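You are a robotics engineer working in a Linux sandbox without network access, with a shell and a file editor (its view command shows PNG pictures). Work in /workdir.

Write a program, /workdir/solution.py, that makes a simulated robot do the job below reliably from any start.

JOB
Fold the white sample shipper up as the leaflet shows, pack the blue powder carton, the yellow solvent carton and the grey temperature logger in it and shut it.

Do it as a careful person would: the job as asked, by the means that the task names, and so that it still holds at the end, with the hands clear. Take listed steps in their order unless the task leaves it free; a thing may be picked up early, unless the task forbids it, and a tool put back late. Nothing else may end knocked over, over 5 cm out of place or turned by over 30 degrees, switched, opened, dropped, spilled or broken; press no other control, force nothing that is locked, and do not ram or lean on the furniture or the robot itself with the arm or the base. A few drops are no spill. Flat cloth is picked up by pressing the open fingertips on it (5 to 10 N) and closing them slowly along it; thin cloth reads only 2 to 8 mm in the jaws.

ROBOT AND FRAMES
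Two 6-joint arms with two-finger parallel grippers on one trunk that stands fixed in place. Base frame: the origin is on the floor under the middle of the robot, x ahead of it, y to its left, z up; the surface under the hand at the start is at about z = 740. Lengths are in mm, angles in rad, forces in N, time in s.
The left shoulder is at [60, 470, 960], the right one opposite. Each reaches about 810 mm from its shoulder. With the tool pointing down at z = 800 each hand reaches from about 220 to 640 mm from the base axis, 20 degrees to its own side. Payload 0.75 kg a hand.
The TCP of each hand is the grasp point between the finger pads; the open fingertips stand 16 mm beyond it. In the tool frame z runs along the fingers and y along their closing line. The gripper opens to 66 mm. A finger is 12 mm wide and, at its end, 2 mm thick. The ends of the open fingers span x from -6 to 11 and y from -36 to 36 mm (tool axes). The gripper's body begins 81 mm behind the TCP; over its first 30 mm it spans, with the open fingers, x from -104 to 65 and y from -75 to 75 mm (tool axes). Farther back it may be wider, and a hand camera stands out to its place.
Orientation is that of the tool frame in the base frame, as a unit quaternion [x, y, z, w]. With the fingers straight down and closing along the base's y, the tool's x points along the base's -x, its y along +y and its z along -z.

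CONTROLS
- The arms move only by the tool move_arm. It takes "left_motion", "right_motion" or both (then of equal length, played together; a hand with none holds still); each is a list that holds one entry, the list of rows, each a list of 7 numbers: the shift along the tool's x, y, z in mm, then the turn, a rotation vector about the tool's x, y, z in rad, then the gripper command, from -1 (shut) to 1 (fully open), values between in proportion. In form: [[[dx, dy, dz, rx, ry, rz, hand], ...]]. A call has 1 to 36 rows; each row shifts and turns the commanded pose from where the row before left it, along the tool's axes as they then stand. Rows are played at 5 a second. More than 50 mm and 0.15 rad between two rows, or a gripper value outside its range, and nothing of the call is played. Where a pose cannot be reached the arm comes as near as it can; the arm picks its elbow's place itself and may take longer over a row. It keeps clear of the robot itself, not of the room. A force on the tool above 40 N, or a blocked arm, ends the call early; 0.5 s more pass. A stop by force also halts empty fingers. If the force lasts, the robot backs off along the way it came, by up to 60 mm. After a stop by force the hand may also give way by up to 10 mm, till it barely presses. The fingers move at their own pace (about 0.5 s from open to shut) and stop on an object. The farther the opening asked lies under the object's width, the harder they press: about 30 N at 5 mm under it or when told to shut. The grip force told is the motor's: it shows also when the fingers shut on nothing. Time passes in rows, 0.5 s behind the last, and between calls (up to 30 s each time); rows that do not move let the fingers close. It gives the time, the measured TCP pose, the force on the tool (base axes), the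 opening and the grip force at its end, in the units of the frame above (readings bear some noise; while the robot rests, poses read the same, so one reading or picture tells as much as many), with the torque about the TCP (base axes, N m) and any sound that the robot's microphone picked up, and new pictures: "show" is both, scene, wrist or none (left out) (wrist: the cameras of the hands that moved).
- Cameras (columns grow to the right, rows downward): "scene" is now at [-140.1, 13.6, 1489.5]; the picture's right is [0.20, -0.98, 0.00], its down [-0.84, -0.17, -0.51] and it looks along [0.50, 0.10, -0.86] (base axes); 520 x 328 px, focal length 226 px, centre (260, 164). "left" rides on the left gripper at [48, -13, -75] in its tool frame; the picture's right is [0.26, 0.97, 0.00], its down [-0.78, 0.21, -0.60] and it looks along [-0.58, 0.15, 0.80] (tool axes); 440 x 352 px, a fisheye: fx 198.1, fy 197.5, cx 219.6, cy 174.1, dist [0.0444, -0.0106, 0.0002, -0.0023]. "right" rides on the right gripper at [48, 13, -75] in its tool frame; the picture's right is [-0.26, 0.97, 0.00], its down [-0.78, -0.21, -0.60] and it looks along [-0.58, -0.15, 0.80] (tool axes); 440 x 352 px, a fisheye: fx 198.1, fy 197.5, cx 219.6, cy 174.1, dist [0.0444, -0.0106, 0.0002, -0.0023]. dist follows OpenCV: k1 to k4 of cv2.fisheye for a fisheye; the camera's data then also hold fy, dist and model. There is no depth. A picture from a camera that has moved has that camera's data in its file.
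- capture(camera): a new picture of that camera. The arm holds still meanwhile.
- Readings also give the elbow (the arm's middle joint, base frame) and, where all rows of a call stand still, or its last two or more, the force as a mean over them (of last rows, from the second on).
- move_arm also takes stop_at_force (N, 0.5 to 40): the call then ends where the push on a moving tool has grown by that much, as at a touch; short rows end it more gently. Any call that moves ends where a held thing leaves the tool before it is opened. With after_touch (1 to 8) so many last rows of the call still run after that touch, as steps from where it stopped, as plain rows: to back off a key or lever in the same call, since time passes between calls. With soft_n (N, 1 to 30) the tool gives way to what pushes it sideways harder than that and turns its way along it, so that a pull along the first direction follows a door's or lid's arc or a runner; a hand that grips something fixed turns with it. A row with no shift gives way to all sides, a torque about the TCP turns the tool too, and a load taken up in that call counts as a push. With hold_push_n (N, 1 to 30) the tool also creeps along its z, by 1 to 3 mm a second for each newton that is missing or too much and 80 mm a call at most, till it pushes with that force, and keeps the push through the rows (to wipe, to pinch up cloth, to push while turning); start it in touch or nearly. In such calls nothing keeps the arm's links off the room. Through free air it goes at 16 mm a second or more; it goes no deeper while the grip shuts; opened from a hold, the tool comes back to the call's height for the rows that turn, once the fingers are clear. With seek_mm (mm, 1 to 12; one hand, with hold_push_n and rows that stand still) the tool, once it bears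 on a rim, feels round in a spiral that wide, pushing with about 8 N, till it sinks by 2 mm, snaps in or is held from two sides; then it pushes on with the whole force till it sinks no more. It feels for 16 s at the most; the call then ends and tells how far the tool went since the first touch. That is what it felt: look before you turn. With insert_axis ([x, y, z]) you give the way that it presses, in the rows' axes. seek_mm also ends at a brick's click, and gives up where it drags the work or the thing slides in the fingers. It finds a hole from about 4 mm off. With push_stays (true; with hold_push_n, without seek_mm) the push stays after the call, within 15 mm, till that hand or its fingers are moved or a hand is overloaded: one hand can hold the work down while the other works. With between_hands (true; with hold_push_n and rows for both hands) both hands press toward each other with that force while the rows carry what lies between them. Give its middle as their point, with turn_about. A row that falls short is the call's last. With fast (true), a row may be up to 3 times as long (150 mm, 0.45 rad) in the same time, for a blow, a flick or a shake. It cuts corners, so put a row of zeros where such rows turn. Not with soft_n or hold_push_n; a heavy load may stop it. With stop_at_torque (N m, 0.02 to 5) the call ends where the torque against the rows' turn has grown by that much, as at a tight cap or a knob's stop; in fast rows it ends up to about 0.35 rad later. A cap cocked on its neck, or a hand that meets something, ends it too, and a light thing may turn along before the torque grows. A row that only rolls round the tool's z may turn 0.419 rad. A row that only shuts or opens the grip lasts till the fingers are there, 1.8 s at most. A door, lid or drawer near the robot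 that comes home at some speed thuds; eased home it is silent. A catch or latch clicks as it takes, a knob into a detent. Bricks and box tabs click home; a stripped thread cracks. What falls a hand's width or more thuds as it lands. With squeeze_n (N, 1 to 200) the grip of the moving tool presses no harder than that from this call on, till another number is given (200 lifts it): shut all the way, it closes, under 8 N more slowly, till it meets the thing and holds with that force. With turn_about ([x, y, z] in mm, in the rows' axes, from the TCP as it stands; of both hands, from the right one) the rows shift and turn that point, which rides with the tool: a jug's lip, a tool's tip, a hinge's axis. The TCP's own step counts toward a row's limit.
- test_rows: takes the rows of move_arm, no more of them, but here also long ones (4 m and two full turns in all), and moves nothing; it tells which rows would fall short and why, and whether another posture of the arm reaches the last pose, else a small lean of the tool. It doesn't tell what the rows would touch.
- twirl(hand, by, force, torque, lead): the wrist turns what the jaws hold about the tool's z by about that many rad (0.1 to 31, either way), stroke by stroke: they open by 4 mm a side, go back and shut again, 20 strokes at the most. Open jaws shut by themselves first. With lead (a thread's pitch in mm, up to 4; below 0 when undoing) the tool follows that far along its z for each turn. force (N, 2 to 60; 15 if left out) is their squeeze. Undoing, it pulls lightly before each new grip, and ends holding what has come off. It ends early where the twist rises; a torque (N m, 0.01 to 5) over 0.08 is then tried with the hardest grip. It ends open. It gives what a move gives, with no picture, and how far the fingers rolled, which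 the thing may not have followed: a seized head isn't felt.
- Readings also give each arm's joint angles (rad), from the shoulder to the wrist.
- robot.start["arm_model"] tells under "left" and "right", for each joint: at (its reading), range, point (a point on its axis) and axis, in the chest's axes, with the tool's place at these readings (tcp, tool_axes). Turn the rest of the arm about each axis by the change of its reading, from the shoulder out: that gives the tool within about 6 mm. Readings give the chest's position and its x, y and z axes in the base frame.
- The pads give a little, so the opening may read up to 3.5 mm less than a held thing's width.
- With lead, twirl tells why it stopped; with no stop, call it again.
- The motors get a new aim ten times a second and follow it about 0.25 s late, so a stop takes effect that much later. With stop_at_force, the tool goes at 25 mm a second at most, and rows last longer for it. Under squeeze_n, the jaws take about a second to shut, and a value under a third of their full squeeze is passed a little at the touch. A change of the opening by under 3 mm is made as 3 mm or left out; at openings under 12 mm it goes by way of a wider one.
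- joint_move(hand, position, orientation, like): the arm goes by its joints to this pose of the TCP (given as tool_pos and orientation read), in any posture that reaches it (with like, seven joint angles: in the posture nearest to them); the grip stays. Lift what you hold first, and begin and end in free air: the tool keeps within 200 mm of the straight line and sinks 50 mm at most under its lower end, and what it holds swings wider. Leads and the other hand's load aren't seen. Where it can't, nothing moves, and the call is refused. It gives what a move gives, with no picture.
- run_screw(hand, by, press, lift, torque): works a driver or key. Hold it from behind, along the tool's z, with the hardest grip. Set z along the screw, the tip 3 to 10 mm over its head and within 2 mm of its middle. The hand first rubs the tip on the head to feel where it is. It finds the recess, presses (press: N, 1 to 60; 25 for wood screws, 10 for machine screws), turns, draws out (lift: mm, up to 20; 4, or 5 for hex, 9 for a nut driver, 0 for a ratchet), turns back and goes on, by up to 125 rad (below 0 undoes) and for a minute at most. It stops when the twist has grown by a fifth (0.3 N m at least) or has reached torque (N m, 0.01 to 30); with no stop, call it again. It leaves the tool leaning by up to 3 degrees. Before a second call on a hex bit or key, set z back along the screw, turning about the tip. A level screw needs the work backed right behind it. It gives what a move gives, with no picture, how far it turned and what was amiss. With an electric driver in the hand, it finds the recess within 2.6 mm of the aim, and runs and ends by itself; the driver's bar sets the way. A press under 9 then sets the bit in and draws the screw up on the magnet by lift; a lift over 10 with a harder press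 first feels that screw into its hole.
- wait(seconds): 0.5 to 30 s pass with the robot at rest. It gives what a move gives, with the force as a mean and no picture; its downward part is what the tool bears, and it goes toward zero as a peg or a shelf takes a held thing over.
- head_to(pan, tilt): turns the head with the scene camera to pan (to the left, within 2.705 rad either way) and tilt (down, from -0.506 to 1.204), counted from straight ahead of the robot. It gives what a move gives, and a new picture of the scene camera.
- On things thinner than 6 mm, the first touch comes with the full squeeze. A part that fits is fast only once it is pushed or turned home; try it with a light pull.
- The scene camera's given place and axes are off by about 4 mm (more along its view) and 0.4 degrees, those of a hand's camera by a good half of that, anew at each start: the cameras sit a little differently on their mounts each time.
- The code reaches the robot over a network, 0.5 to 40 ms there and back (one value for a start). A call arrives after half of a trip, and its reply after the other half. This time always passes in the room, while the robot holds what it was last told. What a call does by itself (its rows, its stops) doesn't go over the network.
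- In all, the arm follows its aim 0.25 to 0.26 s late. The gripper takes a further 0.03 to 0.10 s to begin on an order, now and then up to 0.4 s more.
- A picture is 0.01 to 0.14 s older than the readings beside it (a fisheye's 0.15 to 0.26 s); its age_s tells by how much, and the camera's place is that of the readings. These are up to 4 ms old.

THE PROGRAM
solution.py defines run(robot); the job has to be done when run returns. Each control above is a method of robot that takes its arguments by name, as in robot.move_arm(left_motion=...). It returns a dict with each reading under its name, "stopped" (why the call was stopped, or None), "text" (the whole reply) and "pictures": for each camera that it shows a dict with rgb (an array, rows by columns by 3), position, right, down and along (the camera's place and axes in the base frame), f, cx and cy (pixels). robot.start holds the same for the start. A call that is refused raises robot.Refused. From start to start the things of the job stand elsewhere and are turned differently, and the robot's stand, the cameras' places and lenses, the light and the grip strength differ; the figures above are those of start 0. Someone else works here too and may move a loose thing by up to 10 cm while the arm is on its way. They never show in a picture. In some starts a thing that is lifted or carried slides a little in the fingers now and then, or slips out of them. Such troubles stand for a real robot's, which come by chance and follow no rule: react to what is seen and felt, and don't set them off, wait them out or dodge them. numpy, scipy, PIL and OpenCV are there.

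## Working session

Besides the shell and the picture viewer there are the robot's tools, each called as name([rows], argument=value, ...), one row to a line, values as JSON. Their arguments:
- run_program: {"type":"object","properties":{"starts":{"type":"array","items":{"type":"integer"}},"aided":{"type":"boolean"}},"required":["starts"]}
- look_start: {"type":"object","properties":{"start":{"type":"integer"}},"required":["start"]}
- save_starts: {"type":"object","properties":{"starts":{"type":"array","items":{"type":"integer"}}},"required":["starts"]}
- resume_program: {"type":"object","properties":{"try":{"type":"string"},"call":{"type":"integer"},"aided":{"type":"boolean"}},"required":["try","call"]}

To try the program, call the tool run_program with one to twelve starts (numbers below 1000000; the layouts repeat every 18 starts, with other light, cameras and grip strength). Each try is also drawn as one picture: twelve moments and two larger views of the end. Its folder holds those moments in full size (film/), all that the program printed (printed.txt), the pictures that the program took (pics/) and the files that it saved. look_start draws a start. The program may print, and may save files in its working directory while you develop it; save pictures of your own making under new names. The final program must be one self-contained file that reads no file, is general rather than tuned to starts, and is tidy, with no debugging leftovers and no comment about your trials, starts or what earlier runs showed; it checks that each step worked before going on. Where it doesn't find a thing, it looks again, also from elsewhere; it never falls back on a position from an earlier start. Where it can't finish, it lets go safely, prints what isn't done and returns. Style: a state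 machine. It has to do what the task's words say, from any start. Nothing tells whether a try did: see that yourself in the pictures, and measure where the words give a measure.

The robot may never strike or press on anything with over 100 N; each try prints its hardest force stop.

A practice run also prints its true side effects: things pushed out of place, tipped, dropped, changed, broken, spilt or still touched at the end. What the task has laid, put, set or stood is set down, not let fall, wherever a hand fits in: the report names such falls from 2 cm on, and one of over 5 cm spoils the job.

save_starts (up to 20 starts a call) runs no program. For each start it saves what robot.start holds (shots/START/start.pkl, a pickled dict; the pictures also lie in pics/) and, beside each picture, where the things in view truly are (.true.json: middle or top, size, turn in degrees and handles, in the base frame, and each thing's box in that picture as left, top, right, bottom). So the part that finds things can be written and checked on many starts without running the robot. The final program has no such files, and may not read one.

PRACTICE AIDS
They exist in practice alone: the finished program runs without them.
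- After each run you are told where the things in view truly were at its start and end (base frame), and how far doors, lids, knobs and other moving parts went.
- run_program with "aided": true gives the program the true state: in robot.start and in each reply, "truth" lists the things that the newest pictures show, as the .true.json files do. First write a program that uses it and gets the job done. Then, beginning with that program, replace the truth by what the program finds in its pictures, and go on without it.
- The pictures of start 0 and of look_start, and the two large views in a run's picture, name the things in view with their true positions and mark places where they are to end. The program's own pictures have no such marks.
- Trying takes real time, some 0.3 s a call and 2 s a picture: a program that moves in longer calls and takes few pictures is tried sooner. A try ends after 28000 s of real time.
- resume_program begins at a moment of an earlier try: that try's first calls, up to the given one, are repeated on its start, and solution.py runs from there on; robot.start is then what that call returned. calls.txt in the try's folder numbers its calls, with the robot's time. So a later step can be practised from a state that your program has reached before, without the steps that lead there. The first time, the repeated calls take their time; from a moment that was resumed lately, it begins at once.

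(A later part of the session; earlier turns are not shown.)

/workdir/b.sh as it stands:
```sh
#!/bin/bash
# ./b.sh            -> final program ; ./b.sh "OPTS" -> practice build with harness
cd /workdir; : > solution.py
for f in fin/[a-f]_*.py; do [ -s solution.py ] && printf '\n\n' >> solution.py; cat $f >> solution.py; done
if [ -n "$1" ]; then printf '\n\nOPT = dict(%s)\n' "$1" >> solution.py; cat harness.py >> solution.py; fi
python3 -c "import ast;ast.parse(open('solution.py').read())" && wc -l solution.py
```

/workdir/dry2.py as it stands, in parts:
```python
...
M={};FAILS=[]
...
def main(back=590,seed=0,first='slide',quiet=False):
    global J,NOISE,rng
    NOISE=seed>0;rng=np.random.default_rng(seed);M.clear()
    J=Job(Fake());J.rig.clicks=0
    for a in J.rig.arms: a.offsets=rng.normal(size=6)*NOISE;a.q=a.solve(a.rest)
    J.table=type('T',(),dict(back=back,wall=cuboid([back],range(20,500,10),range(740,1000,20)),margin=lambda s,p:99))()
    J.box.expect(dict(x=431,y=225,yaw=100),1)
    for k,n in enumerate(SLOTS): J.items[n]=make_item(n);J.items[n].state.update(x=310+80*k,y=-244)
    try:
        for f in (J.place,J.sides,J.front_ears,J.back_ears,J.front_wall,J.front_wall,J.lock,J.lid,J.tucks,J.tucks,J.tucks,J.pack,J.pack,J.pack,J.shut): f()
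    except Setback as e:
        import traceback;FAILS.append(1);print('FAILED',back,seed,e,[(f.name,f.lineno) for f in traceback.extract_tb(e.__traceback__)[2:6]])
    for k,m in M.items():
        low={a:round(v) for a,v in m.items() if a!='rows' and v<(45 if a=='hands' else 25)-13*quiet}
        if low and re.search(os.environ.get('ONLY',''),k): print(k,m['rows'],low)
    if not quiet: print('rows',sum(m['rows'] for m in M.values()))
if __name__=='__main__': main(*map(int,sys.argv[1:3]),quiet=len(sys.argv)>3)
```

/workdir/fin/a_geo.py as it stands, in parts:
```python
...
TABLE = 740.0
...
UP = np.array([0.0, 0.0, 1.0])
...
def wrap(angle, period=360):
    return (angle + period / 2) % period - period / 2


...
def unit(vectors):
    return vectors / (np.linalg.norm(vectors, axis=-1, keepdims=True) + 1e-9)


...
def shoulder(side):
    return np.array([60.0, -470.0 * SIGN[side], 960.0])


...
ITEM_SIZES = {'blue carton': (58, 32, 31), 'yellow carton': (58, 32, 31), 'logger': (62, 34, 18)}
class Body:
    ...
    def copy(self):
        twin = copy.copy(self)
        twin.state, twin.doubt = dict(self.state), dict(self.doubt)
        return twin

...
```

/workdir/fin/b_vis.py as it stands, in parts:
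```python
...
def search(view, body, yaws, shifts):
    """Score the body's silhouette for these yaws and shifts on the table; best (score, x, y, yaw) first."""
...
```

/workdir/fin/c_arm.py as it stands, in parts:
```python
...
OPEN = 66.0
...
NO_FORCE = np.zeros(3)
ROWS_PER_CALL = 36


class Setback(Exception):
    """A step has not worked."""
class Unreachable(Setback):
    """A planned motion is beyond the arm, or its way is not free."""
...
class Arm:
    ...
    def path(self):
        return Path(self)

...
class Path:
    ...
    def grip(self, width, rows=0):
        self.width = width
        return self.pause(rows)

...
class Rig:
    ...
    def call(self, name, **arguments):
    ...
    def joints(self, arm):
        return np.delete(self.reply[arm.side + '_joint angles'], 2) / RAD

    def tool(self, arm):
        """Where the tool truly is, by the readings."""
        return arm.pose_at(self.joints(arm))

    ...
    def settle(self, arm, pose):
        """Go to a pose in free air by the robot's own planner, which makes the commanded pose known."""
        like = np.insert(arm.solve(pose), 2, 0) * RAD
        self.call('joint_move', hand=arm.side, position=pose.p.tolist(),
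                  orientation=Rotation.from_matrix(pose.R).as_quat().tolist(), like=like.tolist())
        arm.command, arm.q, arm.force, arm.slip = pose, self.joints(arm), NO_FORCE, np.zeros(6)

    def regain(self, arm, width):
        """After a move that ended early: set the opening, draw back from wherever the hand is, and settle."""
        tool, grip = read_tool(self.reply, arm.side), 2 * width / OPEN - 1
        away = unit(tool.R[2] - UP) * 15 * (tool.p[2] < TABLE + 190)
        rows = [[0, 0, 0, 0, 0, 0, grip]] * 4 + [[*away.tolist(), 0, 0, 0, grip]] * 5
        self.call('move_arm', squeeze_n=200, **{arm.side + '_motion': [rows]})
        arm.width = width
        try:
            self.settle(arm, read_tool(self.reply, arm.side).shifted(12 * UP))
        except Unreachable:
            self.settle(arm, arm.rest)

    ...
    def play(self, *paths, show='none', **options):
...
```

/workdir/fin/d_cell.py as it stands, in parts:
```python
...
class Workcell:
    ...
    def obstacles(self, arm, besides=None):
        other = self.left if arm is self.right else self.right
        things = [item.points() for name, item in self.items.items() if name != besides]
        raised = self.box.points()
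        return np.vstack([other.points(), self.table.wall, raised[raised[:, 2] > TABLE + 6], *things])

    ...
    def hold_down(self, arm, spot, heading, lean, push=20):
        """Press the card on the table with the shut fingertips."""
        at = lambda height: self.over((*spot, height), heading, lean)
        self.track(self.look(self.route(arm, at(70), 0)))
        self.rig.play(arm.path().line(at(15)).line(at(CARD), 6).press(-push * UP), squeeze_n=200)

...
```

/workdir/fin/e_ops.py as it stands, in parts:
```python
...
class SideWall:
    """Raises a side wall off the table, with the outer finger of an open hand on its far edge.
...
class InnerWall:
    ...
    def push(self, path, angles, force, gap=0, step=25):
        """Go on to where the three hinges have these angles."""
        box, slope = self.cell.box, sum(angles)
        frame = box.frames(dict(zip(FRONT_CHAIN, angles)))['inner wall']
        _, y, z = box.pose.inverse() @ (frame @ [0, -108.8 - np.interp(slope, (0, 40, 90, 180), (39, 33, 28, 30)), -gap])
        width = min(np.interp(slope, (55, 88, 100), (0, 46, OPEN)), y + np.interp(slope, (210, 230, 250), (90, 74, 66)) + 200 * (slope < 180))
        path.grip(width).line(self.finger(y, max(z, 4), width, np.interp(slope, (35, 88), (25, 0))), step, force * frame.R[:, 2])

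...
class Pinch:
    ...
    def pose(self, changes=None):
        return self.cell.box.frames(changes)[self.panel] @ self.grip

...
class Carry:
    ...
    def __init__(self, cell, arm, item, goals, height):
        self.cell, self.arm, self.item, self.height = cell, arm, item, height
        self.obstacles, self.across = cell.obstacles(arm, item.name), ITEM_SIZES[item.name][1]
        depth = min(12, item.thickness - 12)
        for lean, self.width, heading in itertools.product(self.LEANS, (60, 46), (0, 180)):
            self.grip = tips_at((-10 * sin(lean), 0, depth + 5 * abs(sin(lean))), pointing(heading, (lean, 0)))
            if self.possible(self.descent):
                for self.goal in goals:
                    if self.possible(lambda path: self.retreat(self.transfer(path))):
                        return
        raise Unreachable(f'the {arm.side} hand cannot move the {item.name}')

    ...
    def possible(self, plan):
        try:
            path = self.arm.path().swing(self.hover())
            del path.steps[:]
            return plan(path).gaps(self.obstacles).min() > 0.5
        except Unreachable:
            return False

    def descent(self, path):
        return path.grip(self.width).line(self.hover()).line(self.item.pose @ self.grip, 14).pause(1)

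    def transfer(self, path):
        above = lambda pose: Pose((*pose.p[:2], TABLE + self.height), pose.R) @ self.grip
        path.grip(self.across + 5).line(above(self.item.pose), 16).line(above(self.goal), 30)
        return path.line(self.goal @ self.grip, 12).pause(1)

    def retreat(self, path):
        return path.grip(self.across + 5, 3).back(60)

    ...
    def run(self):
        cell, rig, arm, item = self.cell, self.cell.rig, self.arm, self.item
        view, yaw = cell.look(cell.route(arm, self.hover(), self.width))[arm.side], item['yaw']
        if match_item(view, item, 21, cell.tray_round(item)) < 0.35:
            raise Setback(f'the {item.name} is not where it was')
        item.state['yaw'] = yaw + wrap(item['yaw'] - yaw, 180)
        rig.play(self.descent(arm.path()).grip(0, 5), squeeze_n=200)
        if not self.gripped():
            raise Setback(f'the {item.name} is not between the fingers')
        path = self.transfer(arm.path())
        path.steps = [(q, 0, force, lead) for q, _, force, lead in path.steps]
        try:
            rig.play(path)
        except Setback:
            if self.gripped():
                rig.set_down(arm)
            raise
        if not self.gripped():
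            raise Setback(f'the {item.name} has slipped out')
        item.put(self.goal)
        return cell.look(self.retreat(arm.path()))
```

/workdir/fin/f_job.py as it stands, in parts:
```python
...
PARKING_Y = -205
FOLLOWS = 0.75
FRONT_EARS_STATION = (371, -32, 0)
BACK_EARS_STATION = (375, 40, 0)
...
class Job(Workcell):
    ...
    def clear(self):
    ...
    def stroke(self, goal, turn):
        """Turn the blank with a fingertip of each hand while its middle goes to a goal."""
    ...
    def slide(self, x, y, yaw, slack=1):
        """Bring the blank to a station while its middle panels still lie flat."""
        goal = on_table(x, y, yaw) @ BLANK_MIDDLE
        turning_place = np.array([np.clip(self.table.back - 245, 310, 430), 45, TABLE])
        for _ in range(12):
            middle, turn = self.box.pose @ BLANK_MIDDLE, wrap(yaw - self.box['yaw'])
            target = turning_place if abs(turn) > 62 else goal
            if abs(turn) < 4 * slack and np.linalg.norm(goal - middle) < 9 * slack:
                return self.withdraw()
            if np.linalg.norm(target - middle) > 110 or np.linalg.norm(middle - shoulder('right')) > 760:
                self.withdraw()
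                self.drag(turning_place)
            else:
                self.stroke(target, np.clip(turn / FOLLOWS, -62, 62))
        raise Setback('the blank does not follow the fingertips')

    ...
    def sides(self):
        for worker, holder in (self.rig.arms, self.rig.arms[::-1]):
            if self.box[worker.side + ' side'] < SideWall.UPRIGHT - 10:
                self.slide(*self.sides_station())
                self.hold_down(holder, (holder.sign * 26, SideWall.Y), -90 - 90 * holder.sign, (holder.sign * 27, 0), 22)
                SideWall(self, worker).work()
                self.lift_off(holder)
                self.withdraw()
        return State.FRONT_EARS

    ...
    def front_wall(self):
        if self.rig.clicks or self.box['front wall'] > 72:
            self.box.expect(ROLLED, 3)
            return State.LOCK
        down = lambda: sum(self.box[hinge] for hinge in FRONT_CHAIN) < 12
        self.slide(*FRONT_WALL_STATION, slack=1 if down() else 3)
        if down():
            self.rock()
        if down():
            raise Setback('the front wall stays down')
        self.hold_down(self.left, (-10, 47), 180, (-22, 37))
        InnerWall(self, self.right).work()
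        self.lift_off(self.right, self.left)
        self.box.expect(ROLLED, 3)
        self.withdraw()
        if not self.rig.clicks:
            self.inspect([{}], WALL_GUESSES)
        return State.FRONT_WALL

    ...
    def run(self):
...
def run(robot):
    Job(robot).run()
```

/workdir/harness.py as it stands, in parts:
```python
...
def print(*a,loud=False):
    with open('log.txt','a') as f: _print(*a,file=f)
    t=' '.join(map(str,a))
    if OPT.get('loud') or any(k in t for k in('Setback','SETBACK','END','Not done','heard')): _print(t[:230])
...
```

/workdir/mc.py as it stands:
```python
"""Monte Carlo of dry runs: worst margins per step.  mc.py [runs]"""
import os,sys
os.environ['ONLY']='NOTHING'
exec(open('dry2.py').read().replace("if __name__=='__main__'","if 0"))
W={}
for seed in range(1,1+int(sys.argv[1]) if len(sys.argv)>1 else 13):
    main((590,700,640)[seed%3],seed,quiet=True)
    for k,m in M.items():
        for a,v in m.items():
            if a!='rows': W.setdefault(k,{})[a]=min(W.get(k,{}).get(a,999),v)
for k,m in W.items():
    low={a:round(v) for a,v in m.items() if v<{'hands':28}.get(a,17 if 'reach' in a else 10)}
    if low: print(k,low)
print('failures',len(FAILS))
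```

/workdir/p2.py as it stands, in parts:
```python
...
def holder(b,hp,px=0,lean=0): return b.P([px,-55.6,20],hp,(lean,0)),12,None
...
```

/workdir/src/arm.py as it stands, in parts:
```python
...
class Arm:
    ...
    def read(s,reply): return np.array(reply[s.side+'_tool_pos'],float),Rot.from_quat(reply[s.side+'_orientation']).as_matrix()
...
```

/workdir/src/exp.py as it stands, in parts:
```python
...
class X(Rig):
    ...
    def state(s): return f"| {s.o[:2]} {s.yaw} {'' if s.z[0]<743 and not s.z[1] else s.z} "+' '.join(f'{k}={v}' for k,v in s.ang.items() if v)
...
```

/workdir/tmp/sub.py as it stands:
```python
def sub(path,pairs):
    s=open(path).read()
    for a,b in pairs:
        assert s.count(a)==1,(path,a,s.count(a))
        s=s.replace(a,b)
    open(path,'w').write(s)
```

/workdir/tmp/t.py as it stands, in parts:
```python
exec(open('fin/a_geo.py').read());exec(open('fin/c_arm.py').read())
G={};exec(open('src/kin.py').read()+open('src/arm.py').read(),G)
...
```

```bash
cd /workdir && sed -n 100,175p fin/a_geo.py; grep -E "stroke|^==" runs/050_start17/log.txt | cut -c1-130 | head -70
```

```text
    return Pose(point - R @ np.asarray(point, float), R)


def on_table(x, y, yaw):
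    return Pose((x, y, TABLE), rz(yaw))


# ---------------------------------------------------------------------------- kinematics

SIGN = {'left': -1.0, 'right': 1.0}
JOINT_LOW = np.array([-173.0, -102.0, 29.0, -173.0, 8.0, -173.0])
JOINT_HIGH = np.array([173.0, 68.3, 176.0, 173.0, 124.0, 173.0])
UPPER_ARM, FOREARM, HAND = np.array([60.0, 0.0, 300.0]), 300.0, 199.7


def shoulder(side):
    return np.array([60.0, -470.0 * SIGN[side], 960.0])


def chain(side, q):
    """The tool's pose, the joints' axes and a point on each axis."""
    sign, origin = SIGN[side], shoulder(side)
    waist = rz(sign * q[0])
    upper = waist @ ry(q[1])
    lower = upper @ ry(q[2])
    rolled = lower @ rz(sign * q[3])
    bent = rolled @ ry(q[4])
    elbow = origin + upper @ UPPER_ARM
    wrist = elbow + lower[:, 2] * FOREARM
    axes = np.array([sign * UP, waist[:, 1], waist[:, 1], sign * lower[:, 2], rolled[:, 1], sign * bent[:, 2]])
    tool = Pose(wrist + bent[:, 2] * HAND, bent @ rz(sign * q[5]))
    return tool, axes, np.array([origin, origin, elbow, wrist, wrist, wrist])


def forward(side, q):
    return chain(side, q)[0]


def inverse(side, tool):
    """Joint angles with the elbow up, or None where the wrist is too far away."""
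    sign, upper = SIGN[side], np.linalg.norm(UPPER_ARM)
    wrist = tool.p - tool.R[:, 2] * HAND - shoulder(side)
    bend_cos = (wrist @ wrist - upper ** 2 - FOREARM ** 2) / (2 * upper * FOREARM)
    if abs(bend_cos) > 1:
        return None
    bend, crank = np.arccos(bend_cos) / RAD, bearing(UPPER_ARM[::-2])
    lift = bearing([wrist[2], np.hypot(*wrist[:2])]) - bearing([upper + FOREARM * bend_cos, FOREARM * sin(bend)])
    rest = (rz(bearing(wrist)) @ ry(lift + bend)).T @ tool.R
    return np.array([sign * bearing(wrist), lift - crank, bend + crank, sign * bearing(rest[:, 2]),
                     np.arccos(np.clip(rest[2, 2], -1, 1)) / RAD, sign * bearing([-rest[2, 0], rest[2, 1]])])


def read_tool(reply, side):
    return Pose(reply[side + '_tool_pos'], Rotation.from_quat(reply[side + '_orientation']).as_matrix())


# ---------------------------------------------------------------------------- the things

def symmetric(half):
    return half + mirrored(half)


def mirrored(outline):
    return [(-x, y) for x, y in outline[::-1]]


SIDE = [(86.5, -55.7), (130, -55.7), (130, 55.7), (86.5, 55.7)]
FRONT_EAR = [(90, -111), (118.5, -111), (128.1, -91.7), (128.1, -55.6), (90, -55.6)]
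BACK_EAR = [(90, 55.8), (128.1, 55.8), (128.1, 85.4), (118.2, 105.6), (90, 105.6)]
WING = [(81.9, 108.2), (91.4, 110.7), (98.1, 116.1), (106.6, 126.7), (117.5, 146.5), (117.5, 189.7), (81.9, 203.2)]
INNER_WALL = [(31, -149.9), (32, -152.9), (63, -152.9), (64, -149.9), (81.4, -149.9), (84.2, -108.8)]

# panel: its parent, a point on its crease, the way it points when flat, its outline when flat
SHIPPER = {
    'base': (None, (0, 0), (0, 0), symmetric([(86.5, -59), (86.5, 59)])),
    'left side': ('base', (-86.5, 0), (-1, 0), mirrored(SIDE)),
== 0 SURVEY t=0 real=0
== 3 CALIBRATE t=5 real=7
== 12 CLEAR t=40 real=37
== 18 CLEAR t=63 real=56
== 24 CLEAR t=82 real=77
== 30 CLEAR t=102 real=98
== 31 PLACE t=103 real=100
37 slide.stroke 266-0 at 301 51 -79 err 3 1 -0 
39 stroke.feel left miss 0.9
39 stroke.feel right miss 0.5
41 stroke.find_box 142-0 at 327 4 -56 err 2 -0 1 
41 slide.stroke 331-0 at 327 4 -56 err 4 0 1 
== 55 SIDES t=175 real=181
== 83 FRONT_EARS t=267 real=271
84 slide.stroke 261-0 at 331 5 -55 err 2 2 -0 LFE-5(-5)
86 stroke.feel left miss 0.6
86 stroke.feel right miss 0.3
88 stroke.find_box 159-0 at 357 -24 -21 err 0 1 0 
88 slide.stroke 369-0 at 357 -24 -21 err 2 2 0 
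89 slide.stroke 355-0 at 357 -24 -21 err 2 2 0 
91 stroke.feel left miss 0.1
91 stroke.feel right miss 0.5
93 stroke.find_box 168-0 at 368 -30 -8 err 0 2 -0 
93 slide.stroke 369-0 at 368 -30 -8 err 2 2 -0 
94 slide.stroke 363-0 at 368 -30 -8 err 2 2 -0 
96 stroke.feel left miss 0.3
96 stroke.feel right miss 0.5
98 stroke.find_box 160-0 at 371 -32 -6 err 1 1 -0 
98 slide.stroke 380-0 at 371 -32 -6 err 3 2 -0 
99 slide.stroke 354-0 at 371 -32 -6 err 3 2 -0 
101 stroke.feel left miss 0.1
101 stroke.feel right miss 0.5
103 stroke.find_box 165-0 at 371 -33 -6 err 1 1 0 
103 slide.stroke 379-1 at 371 -33 -6 err 3 1 0 
104 slide.stroke 358-0 at 371 -33 -6 err 3 2 0 
106 stroke.feel left miss 0.2
106 stroke.feel right miss -0.2
108 stroke.find_box 162-0 at 372 -34 -5 err 1 2 0 
108 slide.stroke 374-0 at 372 -34 -5 err 2 2 0 
109 slide.stroke 357-0 at 372 -34 -5 err 2 2 0 
111 stroke.feel left miss -0.2
111 stroke.feel right miss 0.3
113 stroke.find_box 162-0 at 371 -34 -4 err 1 2 0 
113 slide.stroke 370-0 at 371 -34 -4 err 3 2 0 
== 130 BACK_EARS t=387 real=401
131 slide.stroke 368-0 at 372 -33 -4 err 3 2 0 
133 stroke.feel left miss 0.3
133 stroke.feel right miss 0.1
135 stroke.find_box 163-0 at 375 34 0 err 1 1 -0 
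135 slide.stroke 350-0 at 375 34 0 err 2 2 -0 
== 152 FRONT_WALL t=465 real=456
== 171 LOCK t=527 real=491
== 191 LOCK t=581 real=528
== 191 FRONT_WALL t=581 real=528
== 207 FRONT_WALL t=636 real=562
208 slide.stroke 307-0 at 373 -4 -4 err 2 2 0 
210 stroke.feel left miss -0.3
210 stroke.feel right miss -0.6
212 stroke.find_box 169-0 at 372 36 -1 err 1 2 0 
212 slide.stroke 364-0 at 372 36 -1 err 2 2 0 WT31(+4)
== 229 FRONT_WALL t=707 real=603
== 245 FRONT_WALL t=762 real=632
246 slide.stroke 310-0 at 374 -9 -6 err 2 2 -0 FW19(-6) WT30(+15) IW71(-10)
248 stroke.feel left miss -0.0
248 stroke.feel right miss -0.3
250 stroke.find_box 146-0 at 371 35 0 err 2 3 -0 FW20(-6) WT30(+16) IW71(-9)
250 slide.stroke 368-0 at 371 35 0 err 2 2 -0 FW20(-6) WT30(+16) IW71(-9)
```

```bash
cd /workdir && cat > tmp/turns.py <<'EOF'
import glob,re,numpy as np
R=[]
for f in sorted(glob.glob('runs/04[3-9]_*/log.txt')+glob.glob('runs/05*_*/log.txt')):
    st=None;last=None
    for l in open(f):
        m=re.match(r'== \d+ (\w+)',l)
        if m: st=m[1]
        m=re.match(r'\d+ slide.stroke \S+ at (\S+) (\S+) (\S+)',l)
        if m: last=float(m[3])
        m=re.match(r'\d+ stroke.find_box .*?at (\S+) (\S+) (\S+)',l)
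        if m and last is not None:
            goal=-55 if st in('PLACE','SIDES') else 0
            need=(goal-last+180)%360-180;cmd=np.clip(need/.75,-62,62);got=(float(m[3])-last+180)%360-180
            R.append((abs(cmd),got*np.sign(cmd),st,f[5:16]))
R.sort()
for st in('PLACE','FRONT_EARS','BACK_EARS','FRONT_WALL'): print(st,' '.join(f'{a:.0f}:{b:.0f}' for a,b,s,_ in R if s==st))
EOF
python3 tmp/turns.py
```

```text
PLACE 0:0 4:3 4:3 5:2 5:2 5:3 5:4 7:4 7:4 7:5 7:5 8:4 8:6 9:1 11:7 12:8 13:7 16:11 17:12 19:13 27:18 28:21 29:19 29:21 29:21 31:18 31:20 32:14 32:23 43:28 44:26 44:29 44:36 47:32 48:33 56:42 59:20 60:37 62:-36 62:-35 62:18 62:24 62:25 62:26 62:28 62:28 62:29 62:31 62:31 62:31 62:31 62:31 62:32 62:32 62:33 62:33 62:34 62:35 62:36 62:38 62:38 62:38 62:39 62:39 62:40 62:40 62:40 62:41 62:41 62:42 62:42 62:42 62:42 62:43 62:43 62:43 62:43 62:44 62:46 62:49 62:50 62:50 62:50 62:56 62:58 62:58
FRONT_EARS 4:3 5:1 5:2 5:3 7:0 7:0 7:1 7:1 7:1 7:1 7:2 7:2 7:2 7:2 7:3 7:3 7:4 8:0 8:1 8:1 8:1 8:2 8:2 8:3 9:1 9:1 9:2 9:2 9:3 9:4 11:2 11:3 11:4 12:3 12:4 12:4 12:4 12:5 13:2 13:3 13:4 15:4 15:4 16:5 16:5 17:11 19:10 20:5 21:11 24:13 24:14 25:12 25:13 27:11 28:12 28:12 28:13 28:13 29:13 31:12 31:12 31:13 31:13 31:14 32:9 32:12 32:12 62:28 62:30 62:30 62:30 62:31 62:31 62:31 62:32 62:33 62:33 62:34 62:34 62:35 62:35 62:35 62:36 62:39 62:39 62:39 62:39 62:41
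BACK_EARS 0:0 1:0 1:1 3:2 3:2 3:3 3:3 3:3 3:3 4:3 4:3 4:3 4:3 4:3 4:3 4:4 4:4 5:3 5:4 5:4 5:4
FRONT_WALL 0:0 0:0 0:0 0:0 0:0 0:0 0:0 0:0 0:0 0:0 0:0 0:0 0:0 0:0 0:0 0:0 0:0 0:0 0:0 0:0 0:-0 0:0 0:0 0:0 0:0 0:0 0:0 0:0 0:0 0:0 0:0 0:0 0:0 0:0 0:0 0:0 0:0 0:0 0:0 0:0 0:-0 0:0 0:0 0:-0 0:-0 0:0 0:0 0:0 0:0 0:0 0:0 0:0 0:0 0:0 0:-0 0:-0 0:0 0:-0 0:0 0:0 0:0 0:0 0:0 1:0 1:0 1:0 1:0 1:0 1:0 1:0 1:0 1:0 1:0 1:0 1:0 1:0 1:0 1:0 1:0 1:0 1:0 1:0 1:0 1:0 1:0 1:0 1:0 1:0 1:0 1:0 1:0 1:0 1:0 1:0 1:0 1:0 1:0 1:0 1:0 1:1 1:1 1:1 1:1 1:1 1:1 1:1 1:1 1:1 1:1 3:2 5:3 8:6
```

```bash
cd /workdir && cat > tmp/ed.py <<'EOF'
exec(open('tmp/sub.py').read())
sub('fin/f_job.py',[
("""                self.hold_down(holder, (holder.sign * 26, SideWall.Y), -90 - 90 * holder.sign, (holder.sign * 27, 0), 22)
""","""                heading, lean = (180, (27, 0)) if holder is self.right else (-150, (-27, 13))
                self.hold_down(holder, (holder.sign * 26, SideWall.Y), heading, lean, 22)
"""),
("np.clip(turn / FOLLOWS, -62, 62))","np.clip((turn + LOST_TURN * np.sign(turn) * (abs(turn) > 4)) / FOLLOWS, -62, 62))"),
("FOLLOWS = 0.75\n","FOLLOWS, LOST_TURN = 0.75, 4\n"),
])
sub('fin/c_arm.py',[
("""        self.call('joint_move', hand=arm.side, position=pose.p.tolist(),
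                  orientation=Rotation.from_matrix(pose.R).as_quat().tolist(), like=like.tolist())
""","""        reply = self.call('joint_move', hand=arm.side, position=pose.p.tolist(),
                          orientation=Rotation.from_matrix(pose.R).as_quat().tolist(), like=like.tolist())
        if reply['stopped']:
            raise Setback(f"a move ended early: {reply['stopped']}")
"""),
("""        away = unit(tool.R[2] - UP) * 15 * (tool.p[2] < TABLE + 190)
""","""        inward = unit(shoulder(arm.side) - tool.p) * (self.joints(arm)[2] < STRETCHED)
        away = unit(tool.R[2] - UP + tool.R.T @ inward) * 15 * (tool.p[2] < TABLE + 190)
"""),
("ROWS_PER_CALL = 36\n","ROWS_PER_CALL = 36\nSTRETCHED = 42\n"),
])
sub('fin/e_ops.py',[
("""        self.cell, self.arm, self.item, self.height = cell, arm, item, height
        self.obstacles, self.across = cell.obstacles(arm, item.name), ITEM_SIZES[item.name][1]
        depth = min(12, item.thickness - 12)
""","""        self.cell, self.arm, self.item, self.goals, self.height = cell, arm, item, goals, height
        self.obstacles, self.across = cell.obstacles(arm, item.name), ITEM_SIZES[item.name][1]
        self.plan()

    def plan(self):
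        \"\"\"Choose the grip and the goal.\"\"\"
        depth = min(12, self.item.thickness - 12)
"""),
("for self.goal in goals:","for self.goal in self.goals:"),
("raise Unreachable(f'the {arm.side} hand cannot move the {item.name}')","raise Unreachable(f'the {self.arm.side} hand cannot move the {self.item.name}')"),
("""        item.state['yaw'] = yaw + wrap(item['yaw'] - yaw, 180)
        rig.play(self.descent(arm.path()).grip(0, 5), squeeze_n=200)
""","""        item.state['yaw'] = yaw + wrap(item['yaw'] - yaw, 180)
        if not self.possible(lambda path: self.retreat(self.transfer(self.descent(path)))):
            self.plan()
            return self.run()
        rig.play(self.descent(arm.path()).grip(0, 5), squeeze_n=200)
"""),
("""        width = min(np.interp(slope, (55, 88, 100), (0, 46, OPEN)), y + np.interp(slope, (210, 230, 250), (90, 74, 66)) + 200 * (slope < 180))
""","""        width = np.interp(slope, (55, 88, 100), (0, 46, OPEN))
        if slope > 180:
            width = min(width, y + np.interp(slope, (210, 230, 250), (90, 74, 66)))
"""),
])
EOF
python3 tmp/ed.py && python3 mc.py 9
```

```text
FAILED 640 2 the left arm does not reach [361. 100. 823.] [('hold_down', 217), ('route', 188), ('solve', 79)]
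front_wall.hold_down {'lfing': 10}
front_wall.work.seat {'rfing': 7}
lid.fold {'lbox': 9}
shut.tuck_in {'lbox': -11}
shut.lift_off {'lbox': -10}
failures 1
```

```bash
cd /workdir && sed -i 's/extract_tb(e.__traceback__)\[2:6\]/extract_tb(e.__traceback__)[1:6]/' dry2.py && ONLY='front_wall' python3 dry2.py 640 2; ONLY='front_wall' python3 dry2.py 640 0;  ONLY='front_wall' python3 dry2.py 640 5
```

```text
FAILED 640 2 the left arm does not reach [361. 100. 823.] [('front_wall', 238), ('hold_down', 217), ('route', 188), ('solve', 79)]
front_wall.rock.take 26 {'lplate': 20}
front_wall.rock 52 {'lplate': 22}
front_wall.rock.release 8 {'lplate': 22}
rows 1103
front_wall.rock.take 27 {'lplate': 23}
front_wall.rock 52 {'lplate': 25}
front_wall.rock.release 8 {'lplate': 25}
front_wall.hold_down 24 {'lq5': 15, 'lbox': 24, 'lfing': 10}
front_wall.work.roll 46 {'hands': 34}
front_wall.work.seat 27 {'hands': 37, 'rfing': 7}
front_wall.work 7 {'hands': 37}
front_wall.lift_off 5 {'lbox': 24, 'hands': 39}
rows 2046
front_wall.rock.take 27 {'lplate': 24}
front_wall.hold_down 24 {'lq5': 12, 'lbox': 24, 'lfing': 10}
front_wall.work.roll 46 {'hands': 34}
front_wall.work.seat 27 {'hands': 37, 'rfing': 7}
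front_wall.work 7 {'hands': 37}
front_wall.lift_off 5 {'lbox': 24, 'hands': 39}
rows 2051
```

```bash
cd /workdir && cat > tune2.py <<'EOF'
"""search over several tables and seeds: tune2.py case"""
import os,sys
CASES={'roll':([("(-10, 47), 180, (-22, 37)","(T[0], 47), T[1], (T[2], T[3])")],'front_wall',[(-10,),(180,-150,-120,150),(-25,-12,0,12),(28,33,38)],'^(?!.*(rock|slide))')}
subs,step,ranges,keys=CASES[sys.argv[1]];os.environ['SUBS']=repr(subs)
src=open('dry2.py').read().replace("if __name__=='__main__'","if 0")
src=src.replace("for f in (J.place,J.sides,J.front_ears,J.back_ears,J.front_wall,J.front_wall,J.lock,J.lid,J.tucks,J.tucks,J.tucks,J.pack,J.pack,J.pack,J.shut): f()",
"""for n in 'place sides front_ears back_ears front_wall front_wall lock lid tucks tucks tucks pack pack pack shut'.split():
            if n==step: return
            getattr(J,n)()""")
os.environ['ONLY']='NOTHING';T=[r[0] for r in ranges]
exec(src)
Js=[]
for back,seed in((590,1),(640,2),(700,3),(640,5)): main(back,seed,quiet=True);Js.append(J)
def trial(t):
    global T,J
    T=t;w={}
    for J0 in Js:
        J=copy.deepcopy(J0);M.clear()
        try: getattr(J,step)()
        except Setback as e: return None
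        for k,m in M.items():
            if not re.search(keys,k): continue
            for a,v in m.items():
                if a!='rows': w[a]=min(w.get(a,999),v)
    return w['hands'],T,{a:round(v) for a,v in w.items() if v<25 and a not in('hands','rfing')}
import multiprocessing as mp
with mp.Pool(os.cpu_count()) as p: res=[r for r in p.map(trial,list(itertools.product(*ranges))) if r]
for r in sorted(res,key=lambda r:-r[0])[:22]: print(round(r[0]),*r[1:])
EOF
python3 tune2.py roll
```

```text
33 (-10, -120, -12, 38) {'lq5': 22, 'lplate': 20, 'lfing': 14}
33 (-10, 150, 0, 38) {'lplate': 20, 'lfing': 18}
33 (-10, -120, 0, 38) {'lplate': 20, 'lfing': 18}
31 (-10, 150, -12, 38) {'lq5': 22, 'lplate': 20, 'lfing': 13}
29 (-10, -120, 0, 33) {'lplate': 20, 'lfing': 17}
29 (-10, -120, -12, 33) {'lq5': 15, 'lplate': 20, 'lfing': 13}
26 (-10, -150, -12, 38) {'lq5': 22, 'lplate': 20, 'lfing': 19}
26 (-10, 150, 0, 33) {'lplate': 20, 'lfing': 18}
24 (-10, -120, 0, 28) {'lplate': 20, 'lfing': 18}
23 (-10, 150, 12, 38) {'lplate': 20, 'lfing': 23}
23 (-10, 150, -12, 33) {'lq5': 14, 'lplate': 20, 'lfing': 12}
22 (-10, -120, 12, 38) {'lplate': 20, 'llow': 18, 'lfing': 23}
22 (-10, 180, -12, 38) {'lq5': 22, 'lplate': 20, 'lfing': 17}
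21 (-10, -150, 12, 38) {'lplate': 20, 'lfing': 23}
20 (-10, 180, -12, 33) {'lq5': 14, 'lplate': 20, 'lfing': 17}
19 (-10, -150, 0, 38) {'lplate': 20, 'lfing': 22}
19 (-10, 150, 0, 28) {'lplate': 20, 'lfing': 18}
19 (-10, -150, -12, 33) {'lq5': 15, 'lplate': 20, 'lfing': 17}
19 (-10, 150, 12, 33) {'lplate': 20, 'lfing': 24}
18 (-10, 180, 0, 38) {'lplate': 20, 'lfing': 25}
18 (-10, -120, 12, 33) {'lplate': 20, 'lfing': 24}
17 (-10, 180, 12, 38) {'lplate': 20}
```

```bash
cd /workdir && sed -i 's/(-10, 47), 180, (-22, 37)/(-10, 47), -120, (0, 38)/' fin/f_job.py && python3 mc.py 15; ./b.sh "resume='050_start17/snap152', stop='LID', show=['roll','seat'], split=6, setbacks=2"
```

```text
front_wall.work.seat {'rfing': 7}
lid.fold {'lbox': 9}
shut.tuck_in {'lbox': -11}
shut.lift_off {'lbox': -10}
failures 0
2097 solution.py
```

resume_program(try="050_start17", call=152, aided=true)

```text
start 17: the program ran to its end; ended at 639 s after 65 calls; force stops 1, the hardest at 40 N; side effects: shipper is still touched; shipper inner is still touched; picture: runs/051_start17/film.png
truly, at the start (base frame, mm): white sample shipper middle [320.0, 231.0, 741.0], turned -84.0 degrees; blue powder carton middle [241.0, -142.0, 755.0], turned 34.0 degrees; white sample shipper inside top [322.0, 231.0, 743.0], turned -84.0 degrees; yellow solvent carton middle [456.0, -21.0, 755.0], turned 104.0 degrees; grey temperature logger middle [318.0, 14.0, 749.0], turned -83.0 degrees; white sample shipper left back ear middle [388.0, 347.0, 741.0], turned to 0.0 degrees (shut 90.0, open 0.0); white sample shipper right side middle [332.0, 123.0, 741.0], turned to 0.0 degrees (shut 90.0, open 0.0); white sample shipper left lid wing middle [468.0, 345.0, 741.0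], turned to 0.0 degrees (shut 90.0, open 0.0); white sample shipper back wall middle [400.0, 240.0, 741.0], turned to -0.0 degrees (shut 90.0, open 0.0); white sample shipper left side middle [308.0, 338.0, 741.0], turned to 0.0 degrees (shut 90.0, open 0.0); white sample shipper right back ear middle [411.0, 132.0, 741.0], turned to 0.0 degrees (shut 90.0, open 0.0); white sample shipper right front ear middle [249.0, 115.0, 741.0], turned to -0.0 degrees (shut 90.0, open 0.0); white sample shipper lid middle [475.0, 248.0, 741.0], turned to -0.0 degrees (shut 90.0, open 0.0); white sample shipper lid flap middle [546.0, 255.0, 741.0], turned to 0.0 degrees (shut 90.0, open 0.0); white sample shipper right lid wing middle [488.0, 151.0, 741.0], turned to 0.0 degrees (shut 90.0, open 0.0); white sample shipper left front ear middle [226.0, 329.0, 741.0], turned to -0.0 degrees (shut 90.0, open 0.0)
truly, at the end (base frame, mm): white sample shipper middle [374.0, 38.0, 741.0], turned -4.0 degrees; blue powder carton middle [309.0, -243.0, 755.0], turned 0.0 degrees; white sample shipper inside top [374.0, 40.0, 743.0], turned -4.0 degrees; yellow solvent carton middle [396.0, -244.0, 755.0], turned -179.0 degrees; grey temperature logger middle [474.0, -245.0, 749.0], turned 0.0 degrees; white sample shipper back wall middle [380.0, 119.0, 742.0], turned to 0.3 degrees (shut 90.0, open 0.0); white sample shipper inner wall middle [370.0, -15.0, 784.0], turned to 38.1 degrees (shut 90.0, open 0.0); white sample shipper wall top middle [369.0, -39.0, 782.0], turned to 79.3 degrees (shut 90.0, open 0.0); white sample shipper front wall middle [369.0, -31.0, 761.0], turned to 61.6 degrees (shut 90.0, open 0.0); white sample shipper left back ear middle [317.0, 100.0,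 763.0], turned to 86.4 degrees (shut 90.0, open 0.0); white sample shipper right front ear middle [436.0, -6.0, 763.0], turned to 126.7 degrees (shut 90.0, open 0.0); white sample shipper right back ear middle [440.0, 90.0, 763.0], turned to 86.9 degrees (shut 90.0, open 0.0); white sample shipper right side middle [461.0, 32.0, 763.0], turned to 90.2 degrees (shut 90.0, open 0.0); white sample shipper lid middle [386.0, 194.0, 742.0], turned to -0.1 degrees (shut 90.0, open 0.0); white sample shipper left side middle [288.0, 44.0, 763.0], turned to 90.3 degrees (shut 90.0, open 0.0); white sample shipper left front ear middle [308.0, 2.0, 763.0], turned to 123.5 degrees (shut 90.0, open 0.0)
truly, parts that move: white sample shipper left back ear turns from 90 (shut) to 0 (open) degrees: 0 at the start, -17.4 to 150.1 on the way, 86.4 at the end; white sample shipper right side turns from 90 (shut) to 0 (open) degrees: 0 at the start, 0 to 140.2 on the way, 90.2 at the end; white sample shipper left lid wing turns from 90 (shut) to 0 (open) degrees: 0 at the start, 0 to 1.5 on the way, 1.4 at the end; white sample shipper back wall turns from 90 (shut) to 0 (open) degrees: -0 at the start, -2.3 to 2.3 on the way, 0.3 at the end; white sample shipper left side turns from 90 (shut) to 0 (open) degrees: 0 at the start, 0 to 142.3 on the way, 90.3 at the end; white sample shipper right back ear turns from 90 (shut) to 0 (open) degrees: 0 at the start, -12.1 to 151 on the way, 86.9 at the end; white sample shipper right front ear turns from 90 (shut) to 0 (open) degrees: -0 at the start, -12.1 to 151.3 on the way, 126.7 at the end; white sample shipper lid turns from 90 (shut) to 0 (open) degrees: -0 at the start, -0.2 to 1.6 on the way, -0.1 at the end
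171 SETBACK [('front_wall', 1741), ('work', 1370), ('roll', 1359)]
Setback while raising the front wall: the inner wall is not folded against the front wall.
198 SETBACK [('front_wall', 1741), ('work', 1370), ('roll', 1359)]
Setback while raising the front wall: the inner wall is not folded against the front wall.
217 SETBACK [('front_wall', 1741), ('work', 1370), ('roll', 1356), ('play', 990)]
END t=639 real=571 at 374 38 -4 err 2 1 -1 LS90(-7) RS90(-8) LFE124(-35) RBE87(+0) LBE86(+1) RFE127(-32) FW62(-18) WT79(-20) IW38(+67)
```

```bash
cd /workdir && cut -c1-170 runs/051_start17/log.txt | head -70
```

```text
== 152 FRONT_WALL t=465 real=393
153 rock.hold_down 318-0 at 376 32 0 err 3 3 -0 LS84(-1) RS83(-1) LFE86(-0) RBE87(-0) LBE86(+1) RFE87(-0)
155 rock.take 223-0 at 377 35 0 err 3 1 0 
161 front_wall.rock 220-0 220-0 219-0 at 379 28 0 err 2 3 -0 FW20(+0)
162 front_wall.hold_down 291-0 at 379 28 0 err 1 3 0 
164  > work.roll r [  26.  -180.2   67.2] F[10.  6. -5.] w0.0 380 26 741 0 0
164 work.roll 253-0 at 380 26 0 err 3 2 0 
165  > work.roll r [  24.7 -147.1    5.4] F[-8. -7.  4.] w0.0 380 26 741 0 0
166  > work.roll r [  25.6 -117.6   57.3] F[ -8. -10.   2.] w0.0 380 26 743 0 2 FW45 BW2 WT7 IW6
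167  > work.roll r [ 25.3 -87.1  77.2] F[ -9. -14.   2.] w43.5 380 26 742 0 1 LFE88 FW84 WT8 IW7
168  > work.roll r [ 26.4 -61.1  56.8] F[-11. -18.   5.] w65.5 380 26 741 0 0 LS80 LFE121 RFE128 FW94 WT57 IW12
169  > work.roll r [ 27.4 -49.5  42.7] F[-19. -20.  23.] w44.9 381 27 741 1 0 LS91 RS92 FW92 WT81 IW16
170  > work.roll r [ 28.1 -45.   43.7] F[-1.  4. 28.] w30.7 381 27 741 1 0 LFE108 RFE122 FW87 WT85
171  > work.roll r [ 27.7 -45.4  43.1] F[ 1.  3. 13.] w29.1 381 27 741 1 0
171 SETBACK [('front_wall', 1741), ('work', 1370), ('roll', 1359)]
Setback while raising the front wall: the inner wall is not folded against the front wall.
177 recover.find_box 152-53 at 374 100 9 err 2 3 0 LS84(-1) RS83(-0) LFE89(-3) RFE90(-2) FW50(-30) WT47(-47) IW4(-4)
182 inspect.find_box 430-68 at 374 100 9 err 1 2 0 FW50(-30) WT47(-47)
182 recover.inspect 435-59 500-2 467-0 501-2 at 374 100 9 err 1 2 0 FW50(+4) WT47(-27) IW4(+24)
182 recover.inspect 503-2 503-2 503-2 502-2 at 374 100 9 err 1 2 0 FW50(+4) WT47(-27) IW4(+24)
182 recover.inspect 503-2 at 374 100 9 err 1 2 0 FW50(+4) WT47(-27) IW4(+24)
== 182 FRONT_WALL t=549 real=479
183 slide.stroke 298-0 at 374 100 9 err 2 2 0 WT47(-27) IW4(+24)
185 stroke.feel left miss -0.4
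185 stroke.feel right miss 1.2
187 stroke.find_box 135-0 at 372 43 -4 err 0 3 -0 FW39(+14) WT47(-26) IW5(+23)
187 slide.stroke 293-5 at 372 43 -4 err 2 2 0 FW39(+14) WT47(-25) IW5(+24)
189 front_wall.hold_down 234-1 at 372 43 -4 err 1 0 -0 FW39(+10) WT47(-27) IW5(+23)
191  > work.roll r [  42.4 -355.3  214.7] F[-9. -4. -1.] w65.8 373 41 741 -4 0 BW0
192  > work.roll r [  35.5 -165.4  120.7] F[-6. -9. -0.] w65.8 373 41 741 -4 0
193  > work.roll r [  22.8 -133.   100.7] F[ -7. -11.   2.] w65.8 373 41 741 -4 0
193 work.roll 232-0 at 373 41 -4 err 1 1 -0 FW39(+6) WT47(-28) IW5(+22)
194  > work.roll r [  22.  -117.    68.9] F[ -7. -12.   3.] w61.7 373 41 741 -4 0 FW43 WT54
195  > work.roll r [ 20.9 -72.   71.1] F[-10. -15.   1.] w65.5 373 41 741 -4 0 FW79 WT56
196  > work.roll r [ 20.9 -57.   34.3] F[2. 6. 7.] w65.9 373 41 741 -4 0 LS90 RS91 FW87 WT97 IW16
197  > work.roll r [ 21.4 -51.5  22.1] F[2. 8. 9.] w25.6 373 41 741 -4 0 IW54
198  > work.roll r [ 21.5 -50.8  22.2] F[ 4.  8. -3.] w17.1 372 40 742 -4 0 FW88 WT94 IW66
198 SETBACK [('front_wall', 1741), ('work', 1370), ('roll', 1359)]
Setback while raising the front wall: the inner wall is not folded against the front wall.
204 recover.find_box 213-0 at 372 40 -4 err 3 3 -1 LS84(-1) RS83(-1) FW50(-4) WT54(-34) IW38(-11)
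209 inspect.find_box 459-36 at 372 40 -4 err 2 1 -0 WT54(-33) IW38(-11)
209 recover.inspect 460-35 467-0 470-0 473-0 at 372 40 -4 err 2 1 -0 RFE88(+4) FW50(-5) WT54(+7) IW38(+69)
209 recover.inspect 445-0 443-0 444-0 442-0 at 372 40 -4 err 2 1 -0 RFE88(+5) FW50(-6) WT54(+7) IW38(+69)
209 recover.inspect 444-0 at 372 40 -4 err 2 1 -0 RFE88(+6) FW50(-6) WT54(+7) IW38(+69)
== 209 FRONT_WALL t=620 real=549
210 front_wall.hold_down 236-0 at 372 40 -4 err 2 2 -0 RFE88(+6) FW50(-6) WT54(+6) IW38(+68)
212  > work.roll r [  41.3 -354.7  214.7] F[-9. -6. -2.] w65.9 374 38 741 -4 0
213  > work.roll r [  35.  -164.   121.3] F[-9. -8. -0.] w65.9 374 38 741 -4 0
214  > work.roll r [  22.5 -133.3  100.3] F[ -7. -10.   1.] w65.9 374 38 741 -4 0
214 work.roll 191-0 at 374 38 -4 err 2 1 -1 RFE88(+6) FW49(-6) WT54(+6) IW38(+67)
215  > work.roll r [ 22.8 -70.8  45.2] F[-6. -8. 18.] w23.1 374 38 741 -4 0 LS90 RS89 LFE95 RFE97 FW52 WT74 IW47
216  > work.roll r [ 23.6 -60.7  45.6] F[-13. -21.  25.] w14.8 374 38 741 -4 0 LFE133 RFE134 FW60 IW44
217  > work.roll r [ 24.1 -53.5  45.9] F[-1. -3.  4.] w26.5 374 38 741 -4 0 LFE124 RFE127 FW62 WT79 IW38
217 SETBACK [('front_wall', 1741), ('work', 1370), ('roll', 1356), ('play', 990)]
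a move ended early: stopped in row 5 (right hand): the force on the tool passed its limit at 40 N (the readings are from after the stop); the commanded pose is now the me
halted
END t=639 real=571 at 374 38 -4 err 2 1 -1 LS90(-7) RS90(-8) LFE124(-35) RBE87(+0) LBE86(+1) RFE127(-32) FW62(-18) WT79(-20) IW38(+67)
```

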